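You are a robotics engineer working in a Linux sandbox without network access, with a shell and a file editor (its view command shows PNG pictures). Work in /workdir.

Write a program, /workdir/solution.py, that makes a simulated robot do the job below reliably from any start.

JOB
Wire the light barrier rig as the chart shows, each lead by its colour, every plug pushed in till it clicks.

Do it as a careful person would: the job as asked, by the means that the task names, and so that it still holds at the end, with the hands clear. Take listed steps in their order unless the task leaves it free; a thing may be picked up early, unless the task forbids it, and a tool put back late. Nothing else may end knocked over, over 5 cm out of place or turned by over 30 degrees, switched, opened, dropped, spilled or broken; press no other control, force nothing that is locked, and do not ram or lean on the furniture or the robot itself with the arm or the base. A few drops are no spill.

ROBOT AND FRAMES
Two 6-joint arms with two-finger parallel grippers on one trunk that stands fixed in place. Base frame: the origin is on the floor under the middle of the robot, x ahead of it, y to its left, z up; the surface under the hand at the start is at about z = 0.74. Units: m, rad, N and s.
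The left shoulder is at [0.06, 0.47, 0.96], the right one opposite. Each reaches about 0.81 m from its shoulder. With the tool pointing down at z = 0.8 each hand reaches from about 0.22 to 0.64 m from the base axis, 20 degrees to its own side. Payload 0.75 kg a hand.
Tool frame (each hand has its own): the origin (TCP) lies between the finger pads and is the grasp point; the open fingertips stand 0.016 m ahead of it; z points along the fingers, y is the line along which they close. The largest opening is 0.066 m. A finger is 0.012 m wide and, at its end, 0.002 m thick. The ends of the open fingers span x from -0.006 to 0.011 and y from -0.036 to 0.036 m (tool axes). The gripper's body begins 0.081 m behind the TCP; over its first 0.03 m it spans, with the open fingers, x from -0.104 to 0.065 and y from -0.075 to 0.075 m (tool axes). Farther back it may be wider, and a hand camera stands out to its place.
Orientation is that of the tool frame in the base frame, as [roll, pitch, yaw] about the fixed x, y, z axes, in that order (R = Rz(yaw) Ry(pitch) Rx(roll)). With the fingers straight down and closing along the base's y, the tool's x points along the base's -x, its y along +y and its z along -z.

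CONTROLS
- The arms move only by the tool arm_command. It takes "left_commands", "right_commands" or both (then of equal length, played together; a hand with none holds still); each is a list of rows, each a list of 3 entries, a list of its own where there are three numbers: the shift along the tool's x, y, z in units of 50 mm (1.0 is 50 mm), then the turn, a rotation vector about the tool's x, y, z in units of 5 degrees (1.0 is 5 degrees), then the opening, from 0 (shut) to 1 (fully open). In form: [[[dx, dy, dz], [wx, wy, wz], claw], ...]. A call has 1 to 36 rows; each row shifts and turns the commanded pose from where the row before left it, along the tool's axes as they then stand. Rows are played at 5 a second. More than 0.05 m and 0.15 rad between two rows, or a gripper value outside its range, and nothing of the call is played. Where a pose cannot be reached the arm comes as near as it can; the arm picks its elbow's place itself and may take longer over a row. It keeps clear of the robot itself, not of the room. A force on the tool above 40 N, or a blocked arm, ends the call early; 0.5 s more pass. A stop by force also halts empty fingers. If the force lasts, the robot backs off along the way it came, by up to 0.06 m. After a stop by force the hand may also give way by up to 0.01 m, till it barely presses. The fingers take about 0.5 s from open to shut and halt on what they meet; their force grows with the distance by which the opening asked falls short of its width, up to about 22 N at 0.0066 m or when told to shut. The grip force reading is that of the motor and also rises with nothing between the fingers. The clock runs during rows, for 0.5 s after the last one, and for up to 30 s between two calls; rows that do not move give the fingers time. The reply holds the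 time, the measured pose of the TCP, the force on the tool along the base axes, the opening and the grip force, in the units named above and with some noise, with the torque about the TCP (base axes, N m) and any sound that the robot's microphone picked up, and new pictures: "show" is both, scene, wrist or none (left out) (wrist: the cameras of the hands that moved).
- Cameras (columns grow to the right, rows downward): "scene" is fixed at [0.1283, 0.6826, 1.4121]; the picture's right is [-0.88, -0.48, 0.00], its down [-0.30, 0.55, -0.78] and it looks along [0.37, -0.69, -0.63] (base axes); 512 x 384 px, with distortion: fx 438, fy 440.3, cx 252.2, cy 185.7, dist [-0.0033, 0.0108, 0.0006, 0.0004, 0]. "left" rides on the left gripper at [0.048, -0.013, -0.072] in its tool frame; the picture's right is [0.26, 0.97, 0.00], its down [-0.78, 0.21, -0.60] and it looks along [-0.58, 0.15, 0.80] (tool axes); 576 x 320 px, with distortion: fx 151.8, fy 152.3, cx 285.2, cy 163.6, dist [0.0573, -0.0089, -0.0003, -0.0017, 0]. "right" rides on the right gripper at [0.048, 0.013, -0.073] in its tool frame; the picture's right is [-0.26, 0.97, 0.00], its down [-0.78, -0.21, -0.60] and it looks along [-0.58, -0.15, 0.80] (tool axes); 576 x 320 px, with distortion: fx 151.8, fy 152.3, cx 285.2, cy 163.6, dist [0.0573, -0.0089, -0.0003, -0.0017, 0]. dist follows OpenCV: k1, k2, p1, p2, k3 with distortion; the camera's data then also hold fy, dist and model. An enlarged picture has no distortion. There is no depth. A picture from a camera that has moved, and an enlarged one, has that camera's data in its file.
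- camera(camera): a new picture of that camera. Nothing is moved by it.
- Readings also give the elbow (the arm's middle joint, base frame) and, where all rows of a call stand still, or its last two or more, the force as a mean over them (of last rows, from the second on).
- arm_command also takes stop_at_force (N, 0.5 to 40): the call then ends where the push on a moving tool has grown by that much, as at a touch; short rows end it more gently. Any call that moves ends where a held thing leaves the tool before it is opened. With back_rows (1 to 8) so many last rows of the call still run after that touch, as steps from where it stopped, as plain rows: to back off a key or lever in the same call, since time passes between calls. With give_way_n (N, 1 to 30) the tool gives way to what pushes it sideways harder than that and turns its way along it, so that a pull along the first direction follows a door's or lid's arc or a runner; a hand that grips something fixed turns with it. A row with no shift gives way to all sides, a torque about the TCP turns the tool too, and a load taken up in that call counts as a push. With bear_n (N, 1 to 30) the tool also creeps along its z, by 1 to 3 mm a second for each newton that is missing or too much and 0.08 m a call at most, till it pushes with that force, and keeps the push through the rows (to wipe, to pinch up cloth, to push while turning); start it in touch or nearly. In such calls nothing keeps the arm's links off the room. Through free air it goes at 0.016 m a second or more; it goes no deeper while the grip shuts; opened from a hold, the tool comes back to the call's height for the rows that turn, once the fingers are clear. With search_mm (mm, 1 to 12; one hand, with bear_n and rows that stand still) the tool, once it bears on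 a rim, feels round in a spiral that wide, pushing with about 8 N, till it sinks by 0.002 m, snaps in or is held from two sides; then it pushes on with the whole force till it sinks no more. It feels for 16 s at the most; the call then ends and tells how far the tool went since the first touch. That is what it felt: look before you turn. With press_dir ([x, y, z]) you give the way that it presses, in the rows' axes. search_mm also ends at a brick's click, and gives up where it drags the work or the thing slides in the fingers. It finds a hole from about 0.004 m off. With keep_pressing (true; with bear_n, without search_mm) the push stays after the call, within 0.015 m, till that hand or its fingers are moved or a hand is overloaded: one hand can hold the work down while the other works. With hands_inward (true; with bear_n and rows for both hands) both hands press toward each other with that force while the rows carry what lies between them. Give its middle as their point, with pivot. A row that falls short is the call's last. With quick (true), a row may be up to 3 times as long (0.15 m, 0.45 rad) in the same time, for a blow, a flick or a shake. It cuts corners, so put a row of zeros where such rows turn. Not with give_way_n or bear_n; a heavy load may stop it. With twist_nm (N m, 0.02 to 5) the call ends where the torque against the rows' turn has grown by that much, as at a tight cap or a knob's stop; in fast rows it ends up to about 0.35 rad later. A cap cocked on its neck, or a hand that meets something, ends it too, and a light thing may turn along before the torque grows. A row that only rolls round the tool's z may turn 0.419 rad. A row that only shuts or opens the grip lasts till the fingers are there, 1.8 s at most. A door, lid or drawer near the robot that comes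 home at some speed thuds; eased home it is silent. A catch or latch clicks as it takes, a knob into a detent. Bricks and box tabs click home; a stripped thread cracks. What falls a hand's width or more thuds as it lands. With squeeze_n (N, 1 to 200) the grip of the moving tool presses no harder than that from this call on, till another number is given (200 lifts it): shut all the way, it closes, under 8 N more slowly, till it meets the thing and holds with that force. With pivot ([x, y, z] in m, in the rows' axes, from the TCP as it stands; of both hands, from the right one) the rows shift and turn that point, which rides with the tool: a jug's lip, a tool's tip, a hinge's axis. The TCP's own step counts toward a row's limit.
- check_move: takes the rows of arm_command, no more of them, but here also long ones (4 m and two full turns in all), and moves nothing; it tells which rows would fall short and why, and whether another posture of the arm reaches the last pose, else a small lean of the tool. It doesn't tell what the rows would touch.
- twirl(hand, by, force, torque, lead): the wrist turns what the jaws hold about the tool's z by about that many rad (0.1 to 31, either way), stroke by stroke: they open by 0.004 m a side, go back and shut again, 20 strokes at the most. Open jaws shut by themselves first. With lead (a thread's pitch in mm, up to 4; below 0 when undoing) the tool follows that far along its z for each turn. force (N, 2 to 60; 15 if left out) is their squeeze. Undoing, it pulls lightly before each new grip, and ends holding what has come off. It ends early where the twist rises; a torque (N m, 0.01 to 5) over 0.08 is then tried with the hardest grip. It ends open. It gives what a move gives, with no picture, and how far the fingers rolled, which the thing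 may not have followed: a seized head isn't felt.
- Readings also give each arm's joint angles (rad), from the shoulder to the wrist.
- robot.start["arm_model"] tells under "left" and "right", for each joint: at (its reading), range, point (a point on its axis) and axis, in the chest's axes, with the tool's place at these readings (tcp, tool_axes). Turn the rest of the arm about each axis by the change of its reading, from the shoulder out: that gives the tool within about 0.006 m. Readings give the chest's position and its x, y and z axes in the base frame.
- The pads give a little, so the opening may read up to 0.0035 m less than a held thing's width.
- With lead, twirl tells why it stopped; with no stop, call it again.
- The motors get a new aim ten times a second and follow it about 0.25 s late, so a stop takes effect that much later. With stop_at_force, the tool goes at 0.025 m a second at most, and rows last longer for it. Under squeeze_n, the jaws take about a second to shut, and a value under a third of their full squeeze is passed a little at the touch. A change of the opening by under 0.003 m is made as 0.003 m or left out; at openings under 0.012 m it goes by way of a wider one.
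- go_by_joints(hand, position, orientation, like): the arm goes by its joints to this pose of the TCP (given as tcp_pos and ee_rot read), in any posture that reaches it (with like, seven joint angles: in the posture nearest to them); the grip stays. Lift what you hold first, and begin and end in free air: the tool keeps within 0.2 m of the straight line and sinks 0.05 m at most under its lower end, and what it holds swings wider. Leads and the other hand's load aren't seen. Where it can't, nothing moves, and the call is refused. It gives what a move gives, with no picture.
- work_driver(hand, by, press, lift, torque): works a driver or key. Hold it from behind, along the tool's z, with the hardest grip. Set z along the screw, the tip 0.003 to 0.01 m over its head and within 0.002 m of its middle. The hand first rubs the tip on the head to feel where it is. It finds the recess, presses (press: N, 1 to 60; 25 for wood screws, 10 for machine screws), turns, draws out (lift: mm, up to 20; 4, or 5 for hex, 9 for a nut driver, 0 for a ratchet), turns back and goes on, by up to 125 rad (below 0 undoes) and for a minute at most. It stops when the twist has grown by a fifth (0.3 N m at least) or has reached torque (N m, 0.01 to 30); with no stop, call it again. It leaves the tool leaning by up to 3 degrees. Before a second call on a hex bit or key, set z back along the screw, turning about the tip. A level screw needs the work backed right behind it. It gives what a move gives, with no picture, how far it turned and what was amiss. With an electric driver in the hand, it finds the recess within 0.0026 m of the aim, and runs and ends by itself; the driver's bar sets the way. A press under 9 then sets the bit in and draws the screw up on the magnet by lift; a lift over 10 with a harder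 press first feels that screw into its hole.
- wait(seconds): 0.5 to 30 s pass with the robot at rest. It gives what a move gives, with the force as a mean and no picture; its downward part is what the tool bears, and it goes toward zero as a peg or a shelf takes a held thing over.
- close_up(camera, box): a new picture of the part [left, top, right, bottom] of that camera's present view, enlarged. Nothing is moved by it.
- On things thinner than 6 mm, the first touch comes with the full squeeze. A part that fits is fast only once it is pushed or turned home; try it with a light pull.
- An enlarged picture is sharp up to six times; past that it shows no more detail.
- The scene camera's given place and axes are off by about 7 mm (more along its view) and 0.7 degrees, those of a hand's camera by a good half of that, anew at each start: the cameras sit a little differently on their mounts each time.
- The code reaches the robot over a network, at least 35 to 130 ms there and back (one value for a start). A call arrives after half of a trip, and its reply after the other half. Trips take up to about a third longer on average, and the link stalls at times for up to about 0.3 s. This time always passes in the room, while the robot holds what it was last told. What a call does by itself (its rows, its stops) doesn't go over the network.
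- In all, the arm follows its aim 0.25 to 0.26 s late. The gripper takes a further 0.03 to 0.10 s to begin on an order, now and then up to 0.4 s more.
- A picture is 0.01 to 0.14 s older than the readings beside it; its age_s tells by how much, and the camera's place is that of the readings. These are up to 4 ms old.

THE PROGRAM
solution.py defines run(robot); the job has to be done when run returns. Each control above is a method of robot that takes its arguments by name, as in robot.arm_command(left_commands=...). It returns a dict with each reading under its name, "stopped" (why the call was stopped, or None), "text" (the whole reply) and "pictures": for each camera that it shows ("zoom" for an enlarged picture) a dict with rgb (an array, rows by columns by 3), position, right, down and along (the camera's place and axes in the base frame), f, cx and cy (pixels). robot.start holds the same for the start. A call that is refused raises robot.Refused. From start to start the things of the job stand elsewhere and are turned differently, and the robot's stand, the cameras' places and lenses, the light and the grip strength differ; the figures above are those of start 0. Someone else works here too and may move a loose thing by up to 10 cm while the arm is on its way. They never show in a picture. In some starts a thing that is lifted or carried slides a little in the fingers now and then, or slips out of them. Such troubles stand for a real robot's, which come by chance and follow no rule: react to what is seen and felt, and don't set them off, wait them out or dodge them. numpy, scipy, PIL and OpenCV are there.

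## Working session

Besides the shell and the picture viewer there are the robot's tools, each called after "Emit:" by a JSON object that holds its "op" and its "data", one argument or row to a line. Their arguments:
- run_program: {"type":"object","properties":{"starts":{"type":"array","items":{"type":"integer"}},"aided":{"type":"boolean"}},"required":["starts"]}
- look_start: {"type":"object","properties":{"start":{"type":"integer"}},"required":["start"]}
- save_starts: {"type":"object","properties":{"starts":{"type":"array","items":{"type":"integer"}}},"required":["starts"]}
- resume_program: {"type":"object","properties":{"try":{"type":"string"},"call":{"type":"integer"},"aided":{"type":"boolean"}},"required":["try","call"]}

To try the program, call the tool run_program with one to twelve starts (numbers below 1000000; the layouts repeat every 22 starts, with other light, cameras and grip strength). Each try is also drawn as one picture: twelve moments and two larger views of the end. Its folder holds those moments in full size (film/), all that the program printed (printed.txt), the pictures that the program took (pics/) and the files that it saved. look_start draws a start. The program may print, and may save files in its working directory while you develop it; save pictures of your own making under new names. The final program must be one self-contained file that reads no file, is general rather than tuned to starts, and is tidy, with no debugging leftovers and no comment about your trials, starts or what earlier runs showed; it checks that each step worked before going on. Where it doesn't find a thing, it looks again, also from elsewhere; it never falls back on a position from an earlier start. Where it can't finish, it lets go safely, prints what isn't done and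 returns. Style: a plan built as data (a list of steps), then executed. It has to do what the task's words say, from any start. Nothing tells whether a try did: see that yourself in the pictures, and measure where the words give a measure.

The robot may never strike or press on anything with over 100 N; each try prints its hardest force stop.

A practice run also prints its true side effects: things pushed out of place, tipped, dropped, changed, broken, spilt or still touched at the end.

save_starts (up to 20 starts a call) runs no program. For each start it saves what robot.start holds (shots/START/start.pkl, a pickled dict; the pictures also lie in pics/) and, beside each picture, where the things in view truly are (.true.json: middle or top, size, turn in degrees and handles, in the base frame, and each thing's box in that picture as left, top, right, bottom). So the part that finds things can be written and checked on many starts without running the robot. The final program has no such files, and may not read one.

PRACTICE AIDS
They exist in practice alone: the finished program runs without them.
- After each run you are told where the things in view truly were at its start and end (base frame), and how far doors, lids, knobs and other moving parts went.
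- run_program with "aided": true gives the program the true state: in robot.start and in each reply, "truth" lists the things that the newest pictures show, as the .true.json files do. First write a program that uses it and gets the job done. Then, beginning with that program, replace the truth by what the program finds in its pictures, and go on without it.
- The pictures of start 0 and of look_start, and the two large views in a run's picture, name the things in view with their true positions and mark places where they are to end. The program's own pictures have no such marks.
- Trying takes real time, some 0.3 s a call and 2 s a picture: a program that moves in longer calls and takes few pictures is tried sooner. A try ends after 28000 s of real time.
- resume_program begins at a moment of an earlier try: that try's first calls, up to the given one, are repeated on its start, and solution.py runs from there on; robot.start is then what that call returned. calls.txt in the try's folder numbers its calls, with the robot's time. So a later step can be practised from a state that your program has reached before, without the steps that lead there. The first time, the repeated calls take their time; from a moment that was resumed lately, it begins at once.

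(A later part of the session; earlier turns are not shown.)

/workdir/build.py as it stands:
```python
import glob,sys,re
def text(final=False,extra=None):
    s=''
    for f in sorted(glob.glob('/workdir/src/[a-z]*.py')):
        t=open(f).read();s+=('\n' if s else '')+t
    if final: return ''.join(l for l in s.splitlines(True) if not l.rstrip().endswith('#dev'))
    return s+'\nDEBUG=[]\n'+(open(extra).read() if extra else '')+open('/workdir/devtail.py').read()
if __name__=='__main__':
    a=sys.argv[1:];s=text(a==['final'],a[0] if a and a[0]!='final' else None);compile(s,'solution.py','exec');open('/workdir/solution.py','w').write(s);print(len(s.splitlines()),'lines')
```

```bash
cd /workdir && python build.py final && cp solution.py old/final_056.py && awk 'length>120' solution.py | wc -l; grep -n "DEBUG\|LOG\|now()\|truth\|tell(\|#dev\|open(\|imwrite" solution.py; grep -n "print(" solution.py; python - <<'E'
import ast,re
s=open('/workdir/solution.py').read()
t=ast.parse(s)
names=[n.name for n in ast.walk(t) if isinstance(n,(ast.FunctionDef,ast.ClassDef))]
names+=[x.id for n in t.body if isinstance(n,ast.Assign) for tt in n.targets for x in ast.walk(tt) if isinstance(x,ast.Name)]
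names+=[a.asname or a.name for n in t.body if isinstance(n,(ast.Import,ast.ImportFrom)) for a in n.names]
print('unused',[n for n in names if len(re.findall(r'\b'+n+r'\b',s))<2])
for f in ast.walk(t):
    if isinstance(f,ast.FunctionDef):
        st={x.id for x in ast.walk(f) if isinstance(x,ast.Name) and isinstance(x.ctx,ast.Store)}|{a.arg for a in f.args.args}
        ld={x.id for x in ast.walk(f) if isinstance(x,ast.Name) and isinstance(x.ctx,ast.Load)}
        if st-ld-{'_','self'}: print(f.name,st-ld-{'_','self'})
print('triple blank',[s[:m.start()].count('\n') for m in re.finditer(r'\n\n\n\n',s)])
E
sed -n 400,640p solution.py
```

```text
1711 lines
0
916:    def footprint(self, plug):
1165:            clutter = 1 - table.share(["mat"], Grip(back, 0).footprint(target))
1658:    print(f"Could not {step.purpose}: {reason}")
1711:        print("Not done: no plug is home in", ", ".join(SOCKET_NAMES[socket] for socket in job.open_sockets))
unused ['run']
triple blank [179, 415, 522, 850]
        return view

    def look_at(self, points):
        """An enlarged picture that takes in all the points."""
        pixels = self.present_view().project(np.asarray(points))
        size = np.array(self.lens.rgb.shape[1::-1])
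        half = size * np.clip((np.ptp(pixels, axis=0) / size).max(), 1 / 6, 0.9) / 2
        middle = np.clip((pixels.min(0) + pixels.max(0)) / 2, half, size - half)
        return self.zoom(np.r_[middle - half, middle + half])

    def look_around(self, point, radius):
        return self.look_at(point + radius * np.vstack([np.eye(3), -np.eye(3)]))

    def look_wide(self):
        """The two enlarged halves of the strip that the fingers leave free."""
        height, width = self.lens.rgb.shape[:2]
        return [self.zoom([left, 0, left + width / 2, height / 2]) for left in (0, width / 2)]



# ------------------------------------------------------------------------- colours and edges

def ramp(value, none, full):
    return np.clip((value - none) / (full - none), 0, 1).astype(np.float32)


def classify(rgb, ground):
    """For each pixel, from 0 to 1, how much it looks like each material; ground is the backdrop's brightness."""
    logs = np.log(rgb + 8)
    red, blue, light = logs[..., 0] - logs[..., 1], logs[..., 2] - logs[..., 1], rgb.max(-1) / ground
    grey = ramp(abs(red), 0.2, 0.1) * ramp(abs(blue), 0.35, 0.2)
    black = ramp(light, 0.75, 0.55) * ramp(abs(red), 0.22, 0.12) * ramp(abs(blue), 0.4, 0.25)
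    return {"yellow": ramp(blue, -0.3, -0.6) * ramp(red, -0.15, 0.0) * ramp(red, 0.42, 0.3),
            "orange": ramp(red, 0.3, 0.42) * ramp(blue, -0.1, -0.3),
            "purple": ramp(blue, 0.15, 0.4) * ramp(red, 0.02, 0.2),
            "black": black,
            "bright": grey * ramp(light, 0.6, 0.85),
            "mat": ramp(red, -0.1, -0.17) * ramp(abs(blue + 0.12), 0.3, 0.2) * ramp(rgb[..., 1], 40, 55) * (1 - black)}


def mosaic(views, grid):
    """The views joined on a plane grid, which cells they show, and from where each cell was seen."""
    image, eyes = np.zeros((2, *grid.shape), np.float32)
    nearest = np.full(grid.shape[:2], np.inf)
    for view in views:
        distance = np.where(view.shows_freely(grid), norm(grid - view.origin, axis=-1), np.inf)
        better = distance < nearest
        image[better], eyes[better], nearest[better] = view.flatten(grid)[better], view.origin, distance[better]
    return image, np.isfinite(nearest), eyes


def balance_colours(arm):
    """Set the camera's gains so that the mat, which fills most of its view, has its proper colour."""
    pixels = np.vstack([view.rgb[::4, ::4].reshape(-1, 3) for view in arm.look_wide()])
    hues = np.diff(np.log(pixels + 8), axis=1)
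    mat = pixels[norm(hues - np.median(hues, axis=0), axis=1) < 0.1]
    if len(mat) < 0.3 * len(pixels):
        raise Setback(f"the {arm.side} camera does not show the mat")
    arm.colour_gain = arm.colour_gain * MAT_COLOUR / np.median(mat, axis=0)


def edge_normals(view, points, tangents):
    pixels = view.project(points)
    along = unit(view.project(points + 0.1 * MM * tangents) - pixels)
    return pixels, along, along[:, ::-1] * [-1, 1]


def snap_outline(view, image, outline, state, spread, reaches):
    """Adjust the state till outline(state), points with their tangents, lies on the image's edges.

    spread is how far the state is expected to be from zero, and reaches are the distances over
    which edges are sought, round by round. Also gives the share of points that found their edge.
    """
    image = cv2.GaussianBlur(image, (0, 0), 0.9)
    for reach in reaches:
        points, tangents = outline(state)
        pixels, along, normals = edge_normals(view, points, tangents)
        span = max(2.5, reach / view.pixel_size(points.mean(0)))
        offsets = np.arange(-span - 1, span + 1.01, 0.25)
        across = pixels[:, None] + offsets[:, None] * normals[:, None]
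        profiles = np.mean([view.sample(across + slide * along[:, None], image) for slide in (-2, 0, 2)], axis=0)
        slopes = norm(np.atleast_3d(profiles[:, 8:] - profiles[:, :-8]), axis=2)
        offsets = offsets[4:-4]
        peaks = (slopes * np.exp(-(offsets / span) ** 2)).argmax(1)
        strength = slopes[np.arange(len(peaks)), peaks]
        crest = np.maximum(slopes - 0.7 * strength[:, None], 1e-6) * (abs(offsets - offsets[peaks, None]) < 3)
        edges = pixels + np.average(np.broadcast_to(offsets, crest.shape), 1, crest)[:, None] * normals
        weights = ramp(strength, 3, 15) * view.shows(points)

        def misses(trial):
            return ((view.project(outline(trial)[0]) - edges) * normals).sum(1)

        state = least_squares(lambda trial: np.r_[np.arcsinh(misses(trial) / (0.1 * span)) * weights, trial / spread],
                              state, x_scale=spread, max_nfev=15).x
    return state, np.mean((abs(misses(state)) < 1.5) & (weights > 0.3))


def finger_outline(opening):
    """Points and tangents, in the tool frame, on the fingertips' edges as the camera sees them."""
    corners = np.array([[14.7, 15.8, -15], [8.7, 1.6, 16], [8.7, 0, 16], [-1.2, 0, 16], [-12.6, 3.2, -15]]) * MM
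    points, tangents = [], []
    for side, (first, last) in itertools.product((1, -1), ((0, 1), (2, 3), (3, 4))):
        start, end = (corners[[first, last]] + [0, opening / 2, 0]) * [1, side, 1]
        points += list(np.linspace(start, end, 12)[1:-1])
        tangents += [side * unit(end - start)] * 10
    return np.array(points), np.array(tangents)


def camera_shift(views):
    """How far the camera sits from its given place, from pictures of the open fingers before changing backdrops."""
    view = views[0]
    backdrop = np.max([cv2.GaussianBlur(each.rgb.max(-1), (0, 0), 0.7) for each in views], axis=0)
    backdrop = np.clip(backdrop, 40, 150)
    points, tangents = finger_outline(FULL_OPENING)

    def outline(shift):
        return placed(view.tool, points + view.arm.mount_twist[:3] - shift), tangents @ view.tool[:3, :3].T

    trials = lattice(*[np.arange(-16, 16.1, 1.25) * MM] * 3)
    pixels, normals = view.project(outline(trials[:, None])[0]), edge_normals(view, *outline(0))[2]
    contrast = view.sample(pixels + 3 * normals, backdrop) - view.sample(pixels - 3 * normals, backdrop)
    shift, support = snap_outline(view, backdrop, outline, trials[contrast.sum(1).argmax()],
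                                  np.full(3, 10 * MM), (1.5 * MM, 0.7 * MM))
    return shift if support > 0.5 else None



# ----------------------------------------------------------------------------------- the rig

def find_ring(view, guess, inward, width, height):
    """The most ring-like spot in a window on the rig's front."""
    cell = 0.5 * MM
    grid = plane_grid(guess, np.cross(inward, UP), -UP, width + 16 * MM, height + 16 * MM, cell)
    light = np.log(view.flatten(grid).sum(-1) + 30)
    spokes = []
    for angle in np.arange(16) * np.pi / 8:
        def at(radius):
            shift = np.float32([[1, 0, -radius * np.cos(angle) / cell], [0, 1, -radius * np.sin(angle) / cell]])
            return cv2.warpAffine(light, shift, light.shape[::-1], borderMode=cv2.BORDER_REPLICATE)
        spokes.append(np.maximum(at(RING_RADIUS - 0.3 * MM), at(RING_RADIUS + 0.4 * MM))
                      - np.maximum.reduce([at(0), at(2 * MM), at(3.6 * MM)]))
    score = np.sort(spokes, axis=0)[1:6].mean(0) * view.shows(grid)
    return grid[np.unravel_index(score.argmax(), score.shape)], score.max()


def fit_ring(view, guess, inward, width=24 * MM, height=24 * MM):
    """The centre of the socket near the guess, its distance judged by its size; None if none shows."""
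    centre, score = find_ring(view, guess, inward, width, height)
    if score < 0.08:
        return None
    for _ in range(2):
        pixel = view.pixel_size(centre)
        span = np.arange(-int(14 * MM / pixel), int(14 * MM / pixel) + 1, max(1, int(0.25 * MM / pixel)))
        pixels = lattice(span, span) + view.project(centre).astype(int)
        spots = view.on_plane(pixels, centre, inward)
        near = view.shows(spots) & (abs(norm(spots - centre, axis=1) - RING_RADIUS) < 1.4 * MM + 1.5 * pixel)
        if near.sum() < 40:
            return None
        rays, seen = view.rays(pixels[near]), view.rgb[pixels[near, 1], pixels[near, 0]]
        shading = np.c_[np.ones(len(rays)), unit(spots[near] - centre) @ pointing(centre, inward)[:3, 1:3]]

        def misfit(state):
            middle = centre + state[:3] * MM - view.origin
            outside = norm(rays * (middle @ inward / (rays @ inward))[:, None] - middle, axis=1) - RING_RADIUS
            zones = ndtr((outside[:, None] + [1.0, RING_WIDTH / 2, -RING_WIDTH / 2]) / (pixel * np.exp(state[3])))
            basis = (zones[:, :, None] * shading[:, None]).reshape(len(rays), -1)
            return (seen - basis @ np.linalg.lstsq(basis, seen, rcond=None)[0]).ravel()

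        fit = least_squares(misfit, np.zeros(4), method="lm", diff_step=1e-4, max_nfev=100)
        centre = centre + fit.x[:3] * MM
        if not 0.03 < view.pixel_size(centre) * view.focal[0] < 0.8:
            return None
    unexplained = fit.fun.var() / seen.var(0).mean()
    return centre if unexplained < 0.5 and np.exp(fit.x[3]) < 6 else None


def find_block(views):
    """Roughly where the yellow block is, or None."""
    grid = plane_grid(np.array([0.55, 0.0, SOCKET_HEIGHT]), -heading(90 * DEG), -heading(0), 0.9, 0.5, 3 * MM)
    image, seen, _ = mosaic(views, grid)
    yellow = (classify(image, 255)["yellow"] * seen > 0.5).astype(np.uint8)
    count, labels, stats, _ = cv2.connectedComponentsWithStats(cv2.erode(yellow, np.ones((7, 7), np.uint8)))
    return grid[labels == 1 + stats[1:, cv2.CC_STAT_AREA].argmax()].mean(0) if count > 1 else None


def find_ports(view):
    """The block's four ports from left to right: the lowest even row of dark spots on yellow."""
    yellow = classify(cv2.GaussianBlur(view.rgb, (0, 0), 0.8), 255)["yellow"] > 0.5
    if not yellow.any():
        return None
    yellow &= view.rgb[..., 0] > 0.55 * np.median(view.rgb[yellow, 0])
    _, _, stats, middles = cv2.connectedComponentsWithStats((~yellow).astype(np.uint8))
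    spots = view.on_plane(middles, SOCKET_HEIGHT * UP, UP)
    areas = stats[:, cv2.CC_STAT_AREA] * (view.pixel_size(spots) / RING_RADIUS) ** 2 / np.pi
    spots = sorted(spots[(areas > 0.3) & (areas < 2)], key=lambda spot: -spot[1])
    rows = []
    for row in itertools.combinations(spots, 4):
        gaps = np.diff(row, axis=0)
        if np.ptp(gaps, axis=0).max() < 0.15 * PORT_PITCH and abs(norm(gaps[1]) / PORT_PITCH - 1) < 0.25:
            rows.append(np.array(row))
    return min(rows, key=lambda row: row[:, 0].mean(), default=None)


def read_chart(views, rig):
    """The lead colour for each socket from left to right, or None.

    Under the chart's row of devices eight lines hang side by side, one from each socket. Scan
    lines across the paper that cut just eight thin strokes, two of each colour, vote on their order.
    """
    votes = Counter()
    for slope in np.arange(-12, 13, 3) * DEG:
        axes = rig.pose[:3, :3] @ rotation([slope, 0, 0])
        grid = plane_grid(placed(rig.pose, [0.13, 0, 0.12]), -axes[:, 1], -axes[:, 2], 0.9, 0.3, MM)
        image, seen, _ = mosaic(views, grid[::3])
        white = np.percentile(image[seen].min(-1), 97) if seen.any() else 255
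        paper = (image.min(-1) > 0.6 * white) & (image.min(-1) > 0.7 * image.max(-1))
        kinds = classify(image, 0.8 * white)
        likeness = np.stack([kinds[colour] * (0.3 if colour == "black" else 1) for colour in COLOURS], -1)
        for blank, row in zip(paper, likeness):
            changes = np.flatnonzero(np.diff(blank)) + 1
            strokes = [row[start:end].sum(0) for start, end in zip(changes, changes[1:])
                       if not blank[start] and 2 <= end - start <= 12]
            found = tuple(COLOURS[stroke.argmax()] for stroke in strokes if stroke.max() > 0.3)
            if sorted(found) == sorted(COLOURS * 2):
                votes[found] += 1
    return next((found for found, count in votes.most_common(1) if count >= 3), None)


class Rig:
    """The row of sockets. Its frame lies amid the block's ports, with x pointing into them."""

    def __init__(self, ports):
        self.pose = pointing(ports.mean(0), np.cross(ports[0] - ports[-1], UP))

    @property
    def inward(self):
        return self.pose[:3, 0]

    @property
    def sockets(self):
        return self.pose[:3, 3] + SOCKET_PLACES[:, None] * self.pose[:3, 1]
```

```bash
cd /workdir && python - <<'E'
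import glob
for f in glob.glob('/workdir/src/[a-z]*.py'):
    s=open(f).read();open(f,'w').write(s.rstrip('\n')+'\n')
E
python build.py final && cp solution.py old/final_056.py && python - <<'E'
import re
s=open('/workdir/solution.py').read();print('triple blank',[s[:m.start()].count('\n') for m in re.finditer(r'\n\n\n\n',s)])
E
md5sum solution.py
```

```text
1707 lines
triple blank []
8345b5b735d3de5157f2351662c89269  solution.py
```

Emit:
{"op": "run_program", "data": {
  "starts": [330,331,332,333,334,335,336,337,338,339,340]
}}

```text
start 330: the program ran to its end; ended at 658 s after 564 calls; force stops 0; side effects: none; picture: runs/056_start330/film.png
truly, at the start (base frame, m): yellow lead middle [0.324, 0.309, 0.743]; yellow plug middle [0.316, 0.149, 0.747], turned 178.0 degrees; yellow plug middle [0.362, 0.153, 0.747], turned 16.0 degrees; orange lead middle [0.36, -0.143, 0.748]; orange plug middle [0.373, 0.012, 0.747], turned 164.0 degrees; orange plug middle [0.418, 0.004, 0.747], turned -6.0 degrees; black lead middle [0.468, 0.329, 0.743]; black plug middle [0.477, 0.17, 0.747], turned 180.0 degrees; black plug middle [0.522, 0.179, 0.747], turned -176.0 degrees; purple lead middle [0.415, -0.232, 0.743]; purple plug middle [0.32, -0.104, 0.747], turned -158.0 degrees; purple plug middle [0.36, -0.082, 0.747], turned 36.0 degrees; wiring chart middle [0.739, 0.058, 0.873], turned -88.0 degrees
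truly, at the end (base frame, m): yellow lead middle [0.428, 0.18, 0.759]; yellow plug middle [0.545, 0.325, 0.776], turned 88.0 degrees; yellow plug middle [0.545, 0.034, 0.775], turned 94.0 degrees; orange lead middle [0.391, 0.139, 0.755]; orange plug middle [0.545, 0.205, 0.775], turned -88.0 degrees; orange plug middle [0.545, 0.082, 0.775], turned 81.0 degrees; black lead middle [0.39, -0.122, 0.756]; black plug middle [0.546, -0.185, 0.776], turned -92.0 degrees; black plug middle [0.545, -0.062, 0.776], turned -92.0 degrees; purple lead middle [0.409, -0.153, 0.753]; purple plug middle [0.545, -0.014, 0.776], turned 89.0 degrees; purple plug middle [0.545, -0.304, 0.776], turned 88.0 degrees

start 331: the program ran to its end; ended at 728 s after 637 calls; force stops 0; side effects: none; picture: runs/056_start331/film.png
truly, at the start (base frame, m): yellow lead middle [0.246, 0.323, 0.743]; yellow plug middle [0.284, 0.167, 0.747], turned -163.0 degrees; yellow plug middle [0.327, 0.185, 0.747], turned 32.0 degrees; orange lead middle [0.357, -0.259, 0.744]; orange plug middle [0.425, -0.113, 0.748], turned 164.0 degrees; orange plug middle [0.452, -0.135, 0.748], turned -35.0 degrees; black lead middle [0.431, 0.205, 0.743]; black plug middle [0.437, 0.045, 0.747], turned 179.0 degrees; black plug middle [0.482, 0.053, 0.747], turned -178.0 degrees; purple lead middle [0.363, -0.114, 0.743]; purple plug middle [0.274, 0.019, 0.747], turned -160.0 degrees; purple plug middle [0.316, 0.039, 0.747], turned -155.0 degrees
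truly, at the end (base frame, m): yellow lead middle [0.357, 0.18, 0.755]; yellow plug middle [0.495, 0.034, 0.776], turned -110.0 degrees; yellow plug middle [0.494, 0.325, 0.776], turned -91.0 degrees; orange lead middle [0.344, 0.157, 0.754]; orange plug middle [0.495, 0.205, 0.776], turned 89.0 degrees; orange plug middle [0.495, 0.082, 0.776], turned 89.0 degrees; black lead middle [0.345, -0.092, 0.755]; black plug middle [0.495, -0.183, 0.776], turned -95.0 degrees; black plug middle [0.495, -0.062, 0.775], turned 99.0 degrees; purple lead middle [0.396, -0.162, 0.76]; purple plug middle [0.495, -0.014, 0.775], turned 72.0 degrees; purple plug middle [0.495, -0.303, 0.776], turned 86.0 degrees

start 332: the program ran to its end; ended at 635 s after 545 calls; force stops 0; side effects: none; picture: runs/056_start332/film.png
truly, at the start (base frame, m): yellow lead middle [0.274, 0.247, 0.743]; yellow plug middle [0.266, 0.087, 0.747], turned 178.0 degrees; yellow plug middle [0.312, 0.091, 0.747], turned 15.0 degrees; orange lead middle [0.311, -0.272, 0.745]; orange plug middle [0.38, -0.125, 0.747], turned -33.0 degrees; orange plug middle [0.417, -0.154, 0.747], turned -35.0 degrees; black lead middle [0.339, 0.178, 0.743]; black plug middle [0.369, 0.019, 0.747], turned -161.0 degrees; black plug middle [0.405, 0.047, 0.747], turned -145.0 degrees; purple lead middle [0.298, -0.263, 0.744]; purple plug middle [0.276, -0.099, 0.747], turned 12.0 degrees; purple plug middle [0.317, -0.111, 0.747], turned 6.0 degrees; wiring chart middle [0.68, 0.01, 0.873], turned -89.0 degrees
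truly, at the end (base frame, m): yellow lead middle [0.357, 0.179, 0.755]; yellow plug middle [0.495, 0.034, 0.776], turned -95.0 degrees; yellow plug middle [0.495, 0.325, 0.776], turned 92.0 degrees; orange lead middle [0.351, 0.154, 0.769]; orange plug middle [0.495, 0.082, 0.776], turned -90.0 degrees; orange plug middle [0.495, 0.205, 0.776], turned -91.0 degrees; black lead middle [0.343, -0.1, 0.756]; black plug middle [0.495, -0.185, 0.776], turned 91.0 degrees; black plug middle [0.495, -0.062, 0.776], turned -89.0 degrees; purple lead middle [0.357, -0.145, 0.754]; purple plug middle [0.495, -0.014, 0.777], turned 141.0 degrees; purple plug middle [0.495, -0.303, 0.775], turned 79.0 degrees

start 333: the program ran to its end; ended at 926 s after 755 calls; force stops 1, the hardest at 40 N; side effects: none; picture: runs/056_start333/film.png
truly, at the start (base frame, m): yellow lead middle [0.274, 0.339, 0.743]; yellow plug middle [0.211, 0.192, 0.747], turned 157.0 degrees; yellow plug middle [0.256, 0.18, 0.747], turned -5.0 degrees; orange lead middle [0.41, -0.189, 0.743]; orange plug middle [0.32, -0.064, 0.747], turned -150.0 degrees; orange plug middle [0.357, -0.038, 0.747], turned 38.0 degrees; black lead middle [0.428, 0.305, 0.743]; black plug middle [0.359, 0.166, 0.747], turned 139.0 degrees; black plug middle [0.399, 0.145, 0.747], turned 150.0 degrees; purple lead middle [0.28, -0.297, 0.743]; purple plug middle [0.195, -0.162, 0.747], turned -164.0 degrees; purple plug middle [0.237, -0.143, 0.747], turned 32.0 degrees; wiring chart middle [0.668, -0.07, 0.873], turned -90.0 degrees
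truly, at the end (base frame, m): yellow lead middle [0.307, 0.176, 0.757]; yellow plug middle [0.445, 0.325, 0.776], turned -58.0 degrees; yellow plug middle [0.445, 0.034, 0.776], turned -91.0 degrees; orange lead middle [0.384, 0.048, 0.767]; orange plug middle [0.445, 0.082, 0.775], turned -90.0 degrees; orange plug middle [0.445, 0.205, 0.776], turned -89.0 degrees; black lead middle [0.29, -0.12, 0.758]; black plug middle [0.445, -0.185, 0.776], turned -91.0 degrees; black plug middle [0.445, -0.062, 0.776], turned -99.0 degrees; purple lead middle [0.316, -0.161, 0.771]; purple plug middle [0.445, -0.305, 0.776], turned 90.0 degrees; purple plug middle [0.445, -0.014, 0.776], turned -84.0 degrees

start 334: the program ran to its end; ended at 743 s after 636 calls; force stops 0; side effects: none; picture: runs/056_start334/film.png
truly, at the start (base frame, m): yellow lead middle [0.235, 0.14, 0.743]; yellow plug middle [0.258, -0.018, 0.747], turned -167.0 degrees; yellow plug middle [0.302, -0.005, 0.747], turned -174.0 degrees; orange lead middle [0.363, -0.254, 0.743]; orange plug middle [0.384, -0.093, 0.747], turned 146.0 degrees; orange plug middle [0.424, -0.116, 0.747], turned -26.0 degrees; black lead middle [0.365, 0.153, 0.743]; black plug middle [0.385, -0.006, 0.747], turned -176.0 degrees; black plug middle [0.429, 0.006, 0.747], turned -172.0 degrees; purple lead middle [0.307, -0.447, 0.743]; purple plug middle [0.275, -0.291, 0.747], turned 174.0 degrees; purple plug middle [0.321, -0.288, 0.747], turned 10.0 degrees; wiring chart middle [0.723, -0.13, 0.873], turned -88.0 degrees
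truly, at the end (base frame, m): yellow lead middle [0.357, 0.077, 0.754]; yellow plug middle [0.495, -0.066, 0.775], turned -105.0 degrees; yellow plug middle [0.495, 0.225, 0.776], turned 97.0 degrees; orange lead middle [0.362, 0.025, 0.767]; orange plug middle [0.495, 0.105, 0.775], turned -78.0 degrees; orange plug middle [0.495, -0.018, 0.776], turned -90.0 degrees; black lead middle [0.34, -0.228, 0.755]; black plug middle [0.495, -0.285, 0.776], turned -94.0 degrees; black plug middle [0.495, -0.163, 0.776], turned 99.0 degrees; purple lead middle [0.358, -0.259, 0.754]; purple plug middle [0.495, -0.115, 0.775], turned 71.0 degrees; purple plug middle [0.495, -0.405, 0.776], turned 94.0 degrees

start 335: the program ran to its end; ended at 984 s after 765 calls; force stops 2, the hardest at 40 N; side effects: none; picture: runs/056_start335/film.png
truly, at the start (base frame, m): yellow lead middle [0.296, 0.335, 0.744]; yellow plug middle [0.324, 0.178, 0.747], turned -167.0 degrees; yellow plug middle [0.368, 0.192, 0.747], turned 140.0 degrees; orange lead middle [0.402, -0.197, 0.743]; orange plug middle [0.446, -0.043, 0.747], turned 146.0 degrees; orange plug middle [0.487, -0.062, 0.747], turned 143.0 degrees; black lead middle [0.353, 0.224, 0.743]; black plug middle [0.377, 0.065, 0.747], turned 180.0 degrees; black plug middle [0.421, 0.079, 0.747], turned -174.0 degrees; purple lead middle [0.367, -0.316, 0.744]; purple plug middle [0.318, -0.163, 0.747], turned 150.0 degrees; purple plug middle [0.365, -0.157, 0.747], turned 13.0 degrees
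truly, at the end (base frame, m): yellow lead middle [0.411, 0.18, 0.758]; yellow plug middle [0.545, 0.034, 0.776], turned 91.0 degrees; yellow plug middle [0.545, 0.325, 0.776], turned -90.0 degrees; orange lead middle [0.39, 0.15, 0.756]; orange plug middle [0.544, 0.205, 0.776], turned -85.0 degrees; orange plug middle [0.545, 0.082, 0.776], turned 86.0 degrees; black lead middle [0.392, -0.109, 0.756]; black plug middle [0.545, -0.185, 0.775], turned -160.0 degrees; black plug middle [0.545, -0.062, 0.776], turned 92.0 degrees; purple lead middle [0.409, -0.155, 0.754]; purple plug middle [0.545, -0.014, 0.775], turned 86.0 degrees; purple plug middle [0.545, -0.305, 0.776], turned 89.0 degrees

start 336: the program ran to its end; ended at 610 s after 538 calls; force stops 1, the hardest at 40 N; side effects: none; picture: runs/056_start336/film.png
truly, at the start (base frame, m): yellow lead middle [0.358, 0.191, 0.743]; yellow plug middle [0.3, 0.043, 0.747], turned 163.0 degrees; yellow plug middle [0.344, 0.031, 0.747], turned 0.0 degrees; orange lead middle [0.357, -0.286, 0.744]; orange plug middle [0.442, -0.151, 0.747], turned -32.0 degrees; orange plug middle [0.469, -0.175, 0.747], turned 6.0 degrees; black lead middle [0.399, 0.26, 0.744]; black plug middle [0.422, 0.1, 0.747], turned 10.0 degrees; black plug middle [0.449, 0.112, 0.747], turned 12.0 degrees; purple lead middle [0.329, -0.235, 0.745]; purple plug middle [0.299, -0.077, 0.747], turned -179.0 degrees; purple plug middle [0.345, -0.077, 0.747], turned 142.0 degrees; wiring chart middle [0.745, 0.093, 0.873], turned -99.0 degrees
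truly, at the end (base frame, m): yellow lead middle [0.447, 0.185, 0.756]; yellow plug middle [0.545, 0.034, 0.775], turned 94.0 degrees; yellow plug middle [0.545, 0.325, 0.776], turned 82.0 degrees; orange lead middle [0.392, 0.138, 0.757]; orange plug middle [0.545, 0.205, 0.776], turned -89.0 degrees; orange plug middle [0.545, 0.082, 0.776], turned -89.0 degrees; black lead middle [0.39, -0.114, 0.755]; black plug middle [0.544, -0.185, 0.775], turned -98.0 degrees; black plug middle [0.545, -0.061, 0.775], turned -97.0 degrees; purple lead middle [0.407, -0.149, 0.753]; purple plug middle [0.545, -0.014, 0.776], turned 88.0 degrees; purple plug middle [0.545, -0.304, 0.776], turned -73.0 degrees

start 337: the program ran to its end; ended at 682 s after 581 calls; force stops 1, the hardest at 40 N; side effects: none; picture: runs/056_start337/film.png
truly, at the start (base frame, m): yellow lead middle [0.46, 0.162, 0.743]; yellow plug middle [0.362, 0.043, 0.747], turned 149.0 degrees; yellow plug middle [0.397, 0.011, 0.747], turned -27.0 degrees; orange lead middle [0.507, -0.243, 0.743]; orange plug middle [0.445, -0.101, 0.747], turned -160.0 degrees; orange plug middle [0.486, -0.082, 0.747], turned 28.0 degrees; black lead middle [0.526, 0.303, 0.744]; black plug middle [0.47, 0.155, 0.748], turned -16.0 degrees; black plug middle [0.515, 0.141, 0.747], turned 158.0 degrees; purple lead middle [0.294, -0.255, 0.743]; purple plug middle [0.333, -0.1, 0.747], turned 151.0 degrees; purple plug middle [0.375, -0.117, 0.747], turned -16.0 degrees
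truly, at the end (base frame, m): yellow lead middle [0.485, 0.186, 0.757]; yellow plug middle [0.545, 0.034, 0.777], turned 88.0 degrees; yellow plug middle [0.544, 0.325, 0.776], turned -85.0 degrees; orange lead middle [0.394, 0.164, 0.753]; orange plug middle [0.545, 0.205, 0.776], turned 97.0 degrees; orange plug middle [0.545, 0.082, 0.776], turned -86.0 degrees; black lead middle [0.39, -0.119, 0.756]; black plug middle [0.545, -0.186, 0.777], turned -82.0 degrees; black plug middle [0.545, -0.062, 0.776], turned -107.0 degrees; purple lead middle [0.408, -0.157, 0.754]; purple plug middle [0.545, -0.014, 0.776], turned 87.0 degrees; purple plug middle [0.545, -0.305, 0.776], turned 90.0 degrees

start 338: the program ran to its end; ended at 1862 s after 1514 calls; force stops 5, the hardest at 40 N; side effects: none; picture: runs/056_start338/film.png
truly, at the start (base frame, m): yellow lead middle [0.277, 0.315, 0.743]; yellow plug middle [0.276, 0.155, 0.747], turned -179.0 degrees; yellow plug middle [0.322, 0.162, 0.747], turned 29.0 degrees; orange lead middle [0.444, -0.22, 0.743]; orange plug middle [0.427, -0.061, 0.747], turned 173.0 degrees; orange plug middle [0.473, -0.063, 0.747], turned 9.0 degrees; black lead middle [0.411, 0.415, 0.743]; black plug middle [0.481, 0.271, 0.747], turned -157.0 degrees; black plug middle [0.519, 0.297, 0.747], turned -154.0 degrees; purple lead middle [0.387, -0.079, 0.743]; purple plug middle [0.42, 0.062, 0.747], turned 176.0 degrees; purple plug middle [0.465, 0.062, 0.747], turned 6.0 degrees
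truly, at the end (base frame, m): yellow lead middle [0.517, 0.351, 0.765]; yellow plug middle [0.544, 0.425, 0.777], turned 88.0 degrees; yellow plug middle [0.57, 0.231, 0.763], turned -108.0 degrees; orange lead middle [0.512, 0.173, 0.772]; orange plug middle [0.545, 0.305, 0.775], turned -87.0 degrees; orange plug middle [0.545, 0.182, 0.776], turned -90.0 degrees; black lead middle [0.391, -0.016, 0.755]; black plug middle [0.545, -0.085, 0.776], turned -93.0 degrees; black plug middle [0.545, 0.038, 0.776], turned 90.0 degrees; purple lead middle [0.445, -0.007, 0.758]; purple plug middle [0.545, 0.086, 0.776], turned -85.0 degrees; purple plug middle [0.545, -0.205, 0.776], turned 77.0 degrees
Could not plug the yellow lead into port 2: the lead is not where it was seen
Could not plug the yellow lead into port 2: the fingers have no room at the cable
Could not plug the yellow lead into port 2: the plug did not click
Not done: no plug is home in port 2

start 339: the program ran to its end; ended at 696 s after 570 calls; force stops 0; side effects: none; picture: runs/056_start339/film.png
truly, at the start (base frame, m): yellow lead middle [0.275, 0.315, 0.742]; yellow plug middle [0.324, 0.163, 0.747], turned -155.0 degrees; yellow plug middle [0.365, 0.184, 0.747], turned -155.0 degrees; orange lead middle [0.49, -0.333, 0.743]; orange plug middle [0.441, -0.181, 0.747], turned -178.0 degrees; orange plug middle [0.486, -0.173, 0.747], turned 18.0 degrees; black lead middle [0.5, 0.198, 0.743]; black plug middle [0.415, 0.068, 0.747], turned 133.0 degrees; black plug middle [0.453, 0.043, 0.747], turned 144.0 degrees; purple lead middle [0.393, -0.348, 0.743]; purple plug middle [0.329, -0.201, 0.747], turned -172.0 degrees; purple plug middle [0.373, -0.189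, 0.747], turned 23.0 degrees
truly, at the end (base frame, m): yellow lead middle [0.407, 0.179, 0.755]; yellow plug middle [0.545, 0.034, 0.776], turned 91.0 degrees; yellow plug middle [0.544, 0.325, 0.776], turned 85.0 degrees; orange lead middle [0.391, 0.152, 0.754]; orange plug middle [0.545, 0.205, 0.776], turned 90.0 degrees; orange plug middle [0.545, 0.082, 0.775], turned 68.0 degrees; black lead middle [0.393, -0.13, 0.755]; black plug middle [0.545, -0.185, 0.774], turned -109.0 degrees; black plug middle [0.546, -0.062, 0.776], turned -90.0 degrees; purple lead middle [0.409, -0.165, 0.762]; purple plug middle [0.545, -0.014, 0.776], turned 93.0 degrees; purple plug middle [0.545, -0.305, 0.777], turned 100.0 degrees

start 340: the program ran to its end; ended at 896 s after 786 calls; force stops 2, the hardest at 40 N; side effects: none; picture: runs/056_start340/film.png
truly, at the start (base frame, m): yellow lead middle [0.241, 0.26, 0.744]; yellow plug middle [0.219, 0.114, 0.747], turned 17.0 degrees; yellow plug middle [0.272, 0.094, 0.747], turned 6.0 degrees; orange lead middle [0.433, -0.325, 0.743]; orange plug middle [0.407, -0.167, 0.747], turned 174.0 degrees; orange plug middle [0.453, -0.166, 0.747], turned 9.0 degrees; black lead middle [0.263, 0.238, 0.748]; black plug middle [0.315, 0.096, 0.747], turned -163.0 degrees; black plug middle [0.353, 0.102, 0.747], turned -146.0 degrees; purple lead middle [0.291, -0.253, 0.743]; purple plug middle [0.244, -0.1, 0.747], turned -179.0 degrees; purple plug middle [0.289, -0.093, 0.747], turned 17.0 degrees; wiring chart middle [0.688, -0.088, 0.873], turned -86.0 degrees
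truly, at the end (base frame, m): yellow lead middle [0.381, 0.179, 0.755]; yellow plug middle [0.494, 0.325, 0.776], turned -83.0 degrees; yellow plug middle [0.495, 0.034, 0.775], turned 107.0 degrees; orange lead middle [0.345, 0.128, 0.764]; orange plug middle [0.495, 0.082, 0.776], turned 109.0 degrees; orange plug middle [0.495, 0.205, 0.776], turned -89.0 degrees; black lead middle [0.366, -0.115, 0.763]; black plug middle [0.495, -0.185, 0.776], turned -82.0 degrees; black plug middle [0.495, -0.062, 0.776], turned 140.0 degrees; purple lead middle [0.388, -0.158, 0.755]; purple plug middle [0.495, -0.014, 0.776], turned -180.0 degrees; purple plug middle [0.495, -0.305, 0.776], turned 94.0 degrees
```

View /workdir/runs/056_start338/film.png

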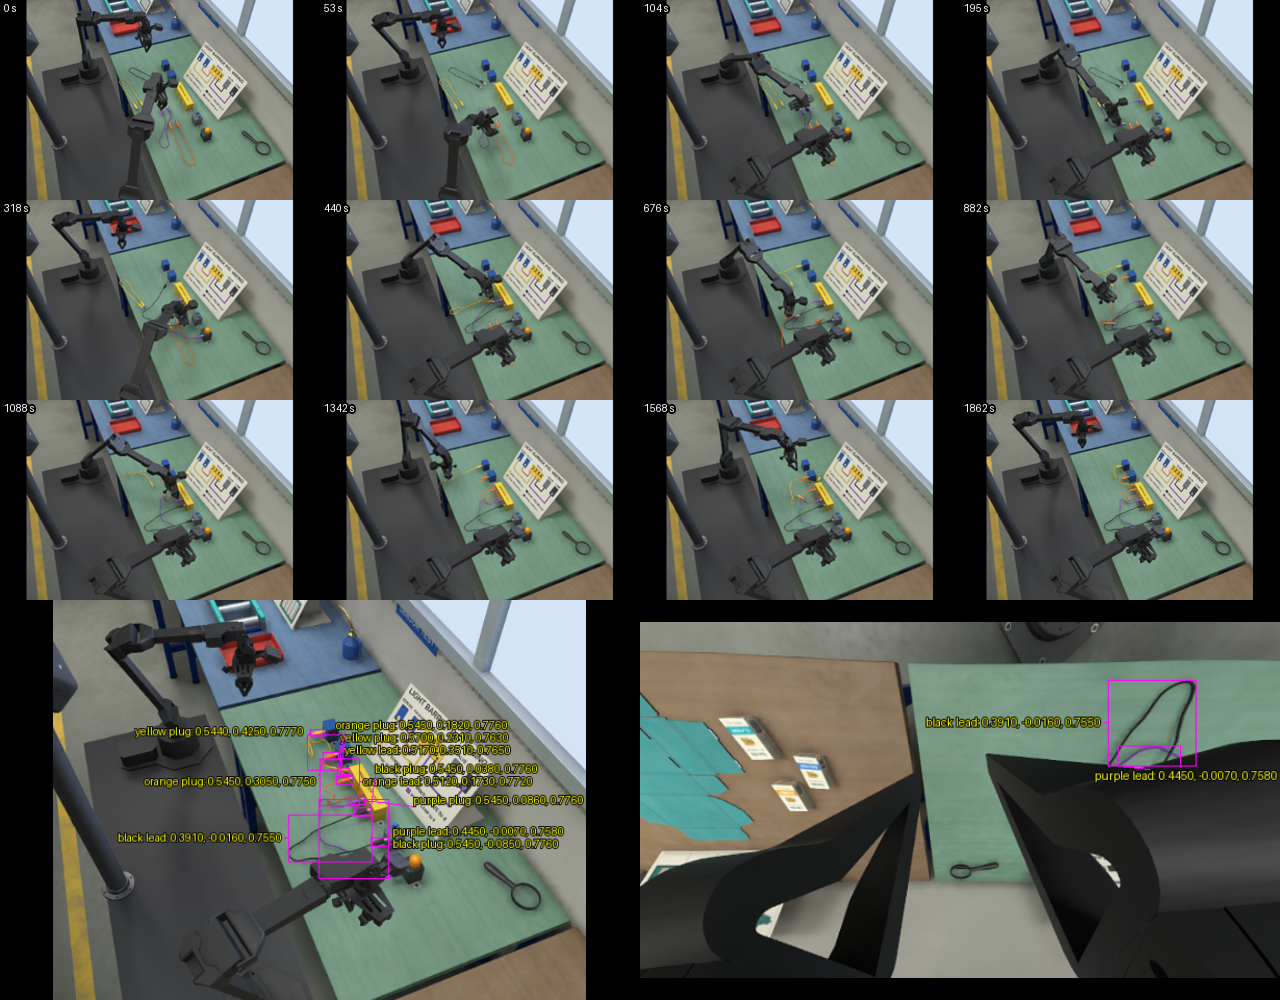

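```bash
cd /workdir; cat fm.py; ls runs/056_start338/pics | grep png | wc -l; ls runs/056_start338/pics | tail -4; grep -v "arm_command$\|close_up$" runs/056_start338/calls.txt | head -30
```

```text
# maps from a run's pics alone:  fm.py cols scale RUN_s:first-last(call) ...
import sys,glob,json,re,numpy as np,cv2,vis,os
def files(n,s):
    d=f'/workdir/runs/{int(n):03d}_start{s}'
    calls=[int(l.split()[0]) for l in open(d+'/calls.txt') if 'close_up' in l]
    F=sorted(glob.glob(d+'/pics/*_zoom.png'),key=lambda f:int(os.path.basename(f).split('_')[0]))
    return dict(zip(calls,F))
def surveys(F):
    out=[];ks=sorted(F)
    for k in ks:
        if all(k+i in F for i in (0,1,3,4,6,7)) and k-1 not in F and k+2 not in F and k+5 not in F and (not out or k>out[-1]+7):
            j=json.load(open(F[k][:-3]+'json'))
            if j['position'][2]>1.08: out.append(k)
    return out
def mp(F,k,cell=.002):
    x=np.arange(.11,.67,cell);y=np.arange(.6,-.6,-cell)
    G=np.stack(np.broadcast_arrays(x[None,:],y[:,None],.7475),-1)
    im=np.zeros(G.shape,np.uint8);near=np.full(G.shape[:2],9.)
    for i in (0,1,3,4,6,7):
        j=json.load(open(F[k+i][:-3]+'json'));I=cv2.imread(F[k+i])[...,::-1]
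        L=(G-j['position'])@np.array([j['right'],j['down'],j['along']]).T
        p=(L[...,:2]/np.maximum(L[...,2:],1e-3)*j['f']+[j['cx'],j['cy']]).astype(np.float32)
        ok=(p>0).all(-1)&(p[...,0]<I.shape[1]-1)&(p[...,1]<I.shape[0]-1)
        d=np.where(ok,np.linalg.norm(L,axis=-1),9)
        b=d<near;im[b]=cv2.remap(I,p,None,1)[b];near[b]=d[b]
    return im
if __name__=='__main__':
    cols=int(sys.argv[1]);scale=float(sys.argv[2]);ims=[];lab=[]
    for a in sys.argv[3:]:
        run,r=a.split(':');n,s=run.split('_');F=files(n,s);lo,hi=map(int,r.split('-'))
        S=surveys(F);print(S[:60])
        for k in S:
            if lo<=k<=hi: ims.append(mp(F,k));lab.append(f'{s}:{k}')
    vis.grid(ims,'v/a.png',cols,scale,lab)
518
998_zoom.json
998_zoom.png
999_zoom.json
999_zoom.png
2 2.6 s go_by_joints
4 6.6 s go_by_joints
458 554.9 s go_by_joints
732 883.5 s go_by_joints
961 1166.5 s go_by_joints
1320 1659.0 s go_by_joints
1399 1736.3 s go_by_joints
1424 1758.9 s go_by_joints
1477 1818.8 s go_by_joints
```

```bash
cd /workdir && python fm.py 7 0.8 56_338:380-1200
```

```text
[78, 87, 111, 150, 174, 215, 239, 278, 318, 342, 381, 391, 414, 437, 460, 483, 523, 548, 573, 614, 638, 662, 685, 709, 734, 758, 782, 806, 828, 903, 965, 976, 989, 1017, 1029, 1042, 1053, 1081, 1091, 1114, 1136, 1224, 1236, 1246, 1279, 1332, 1432]
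```

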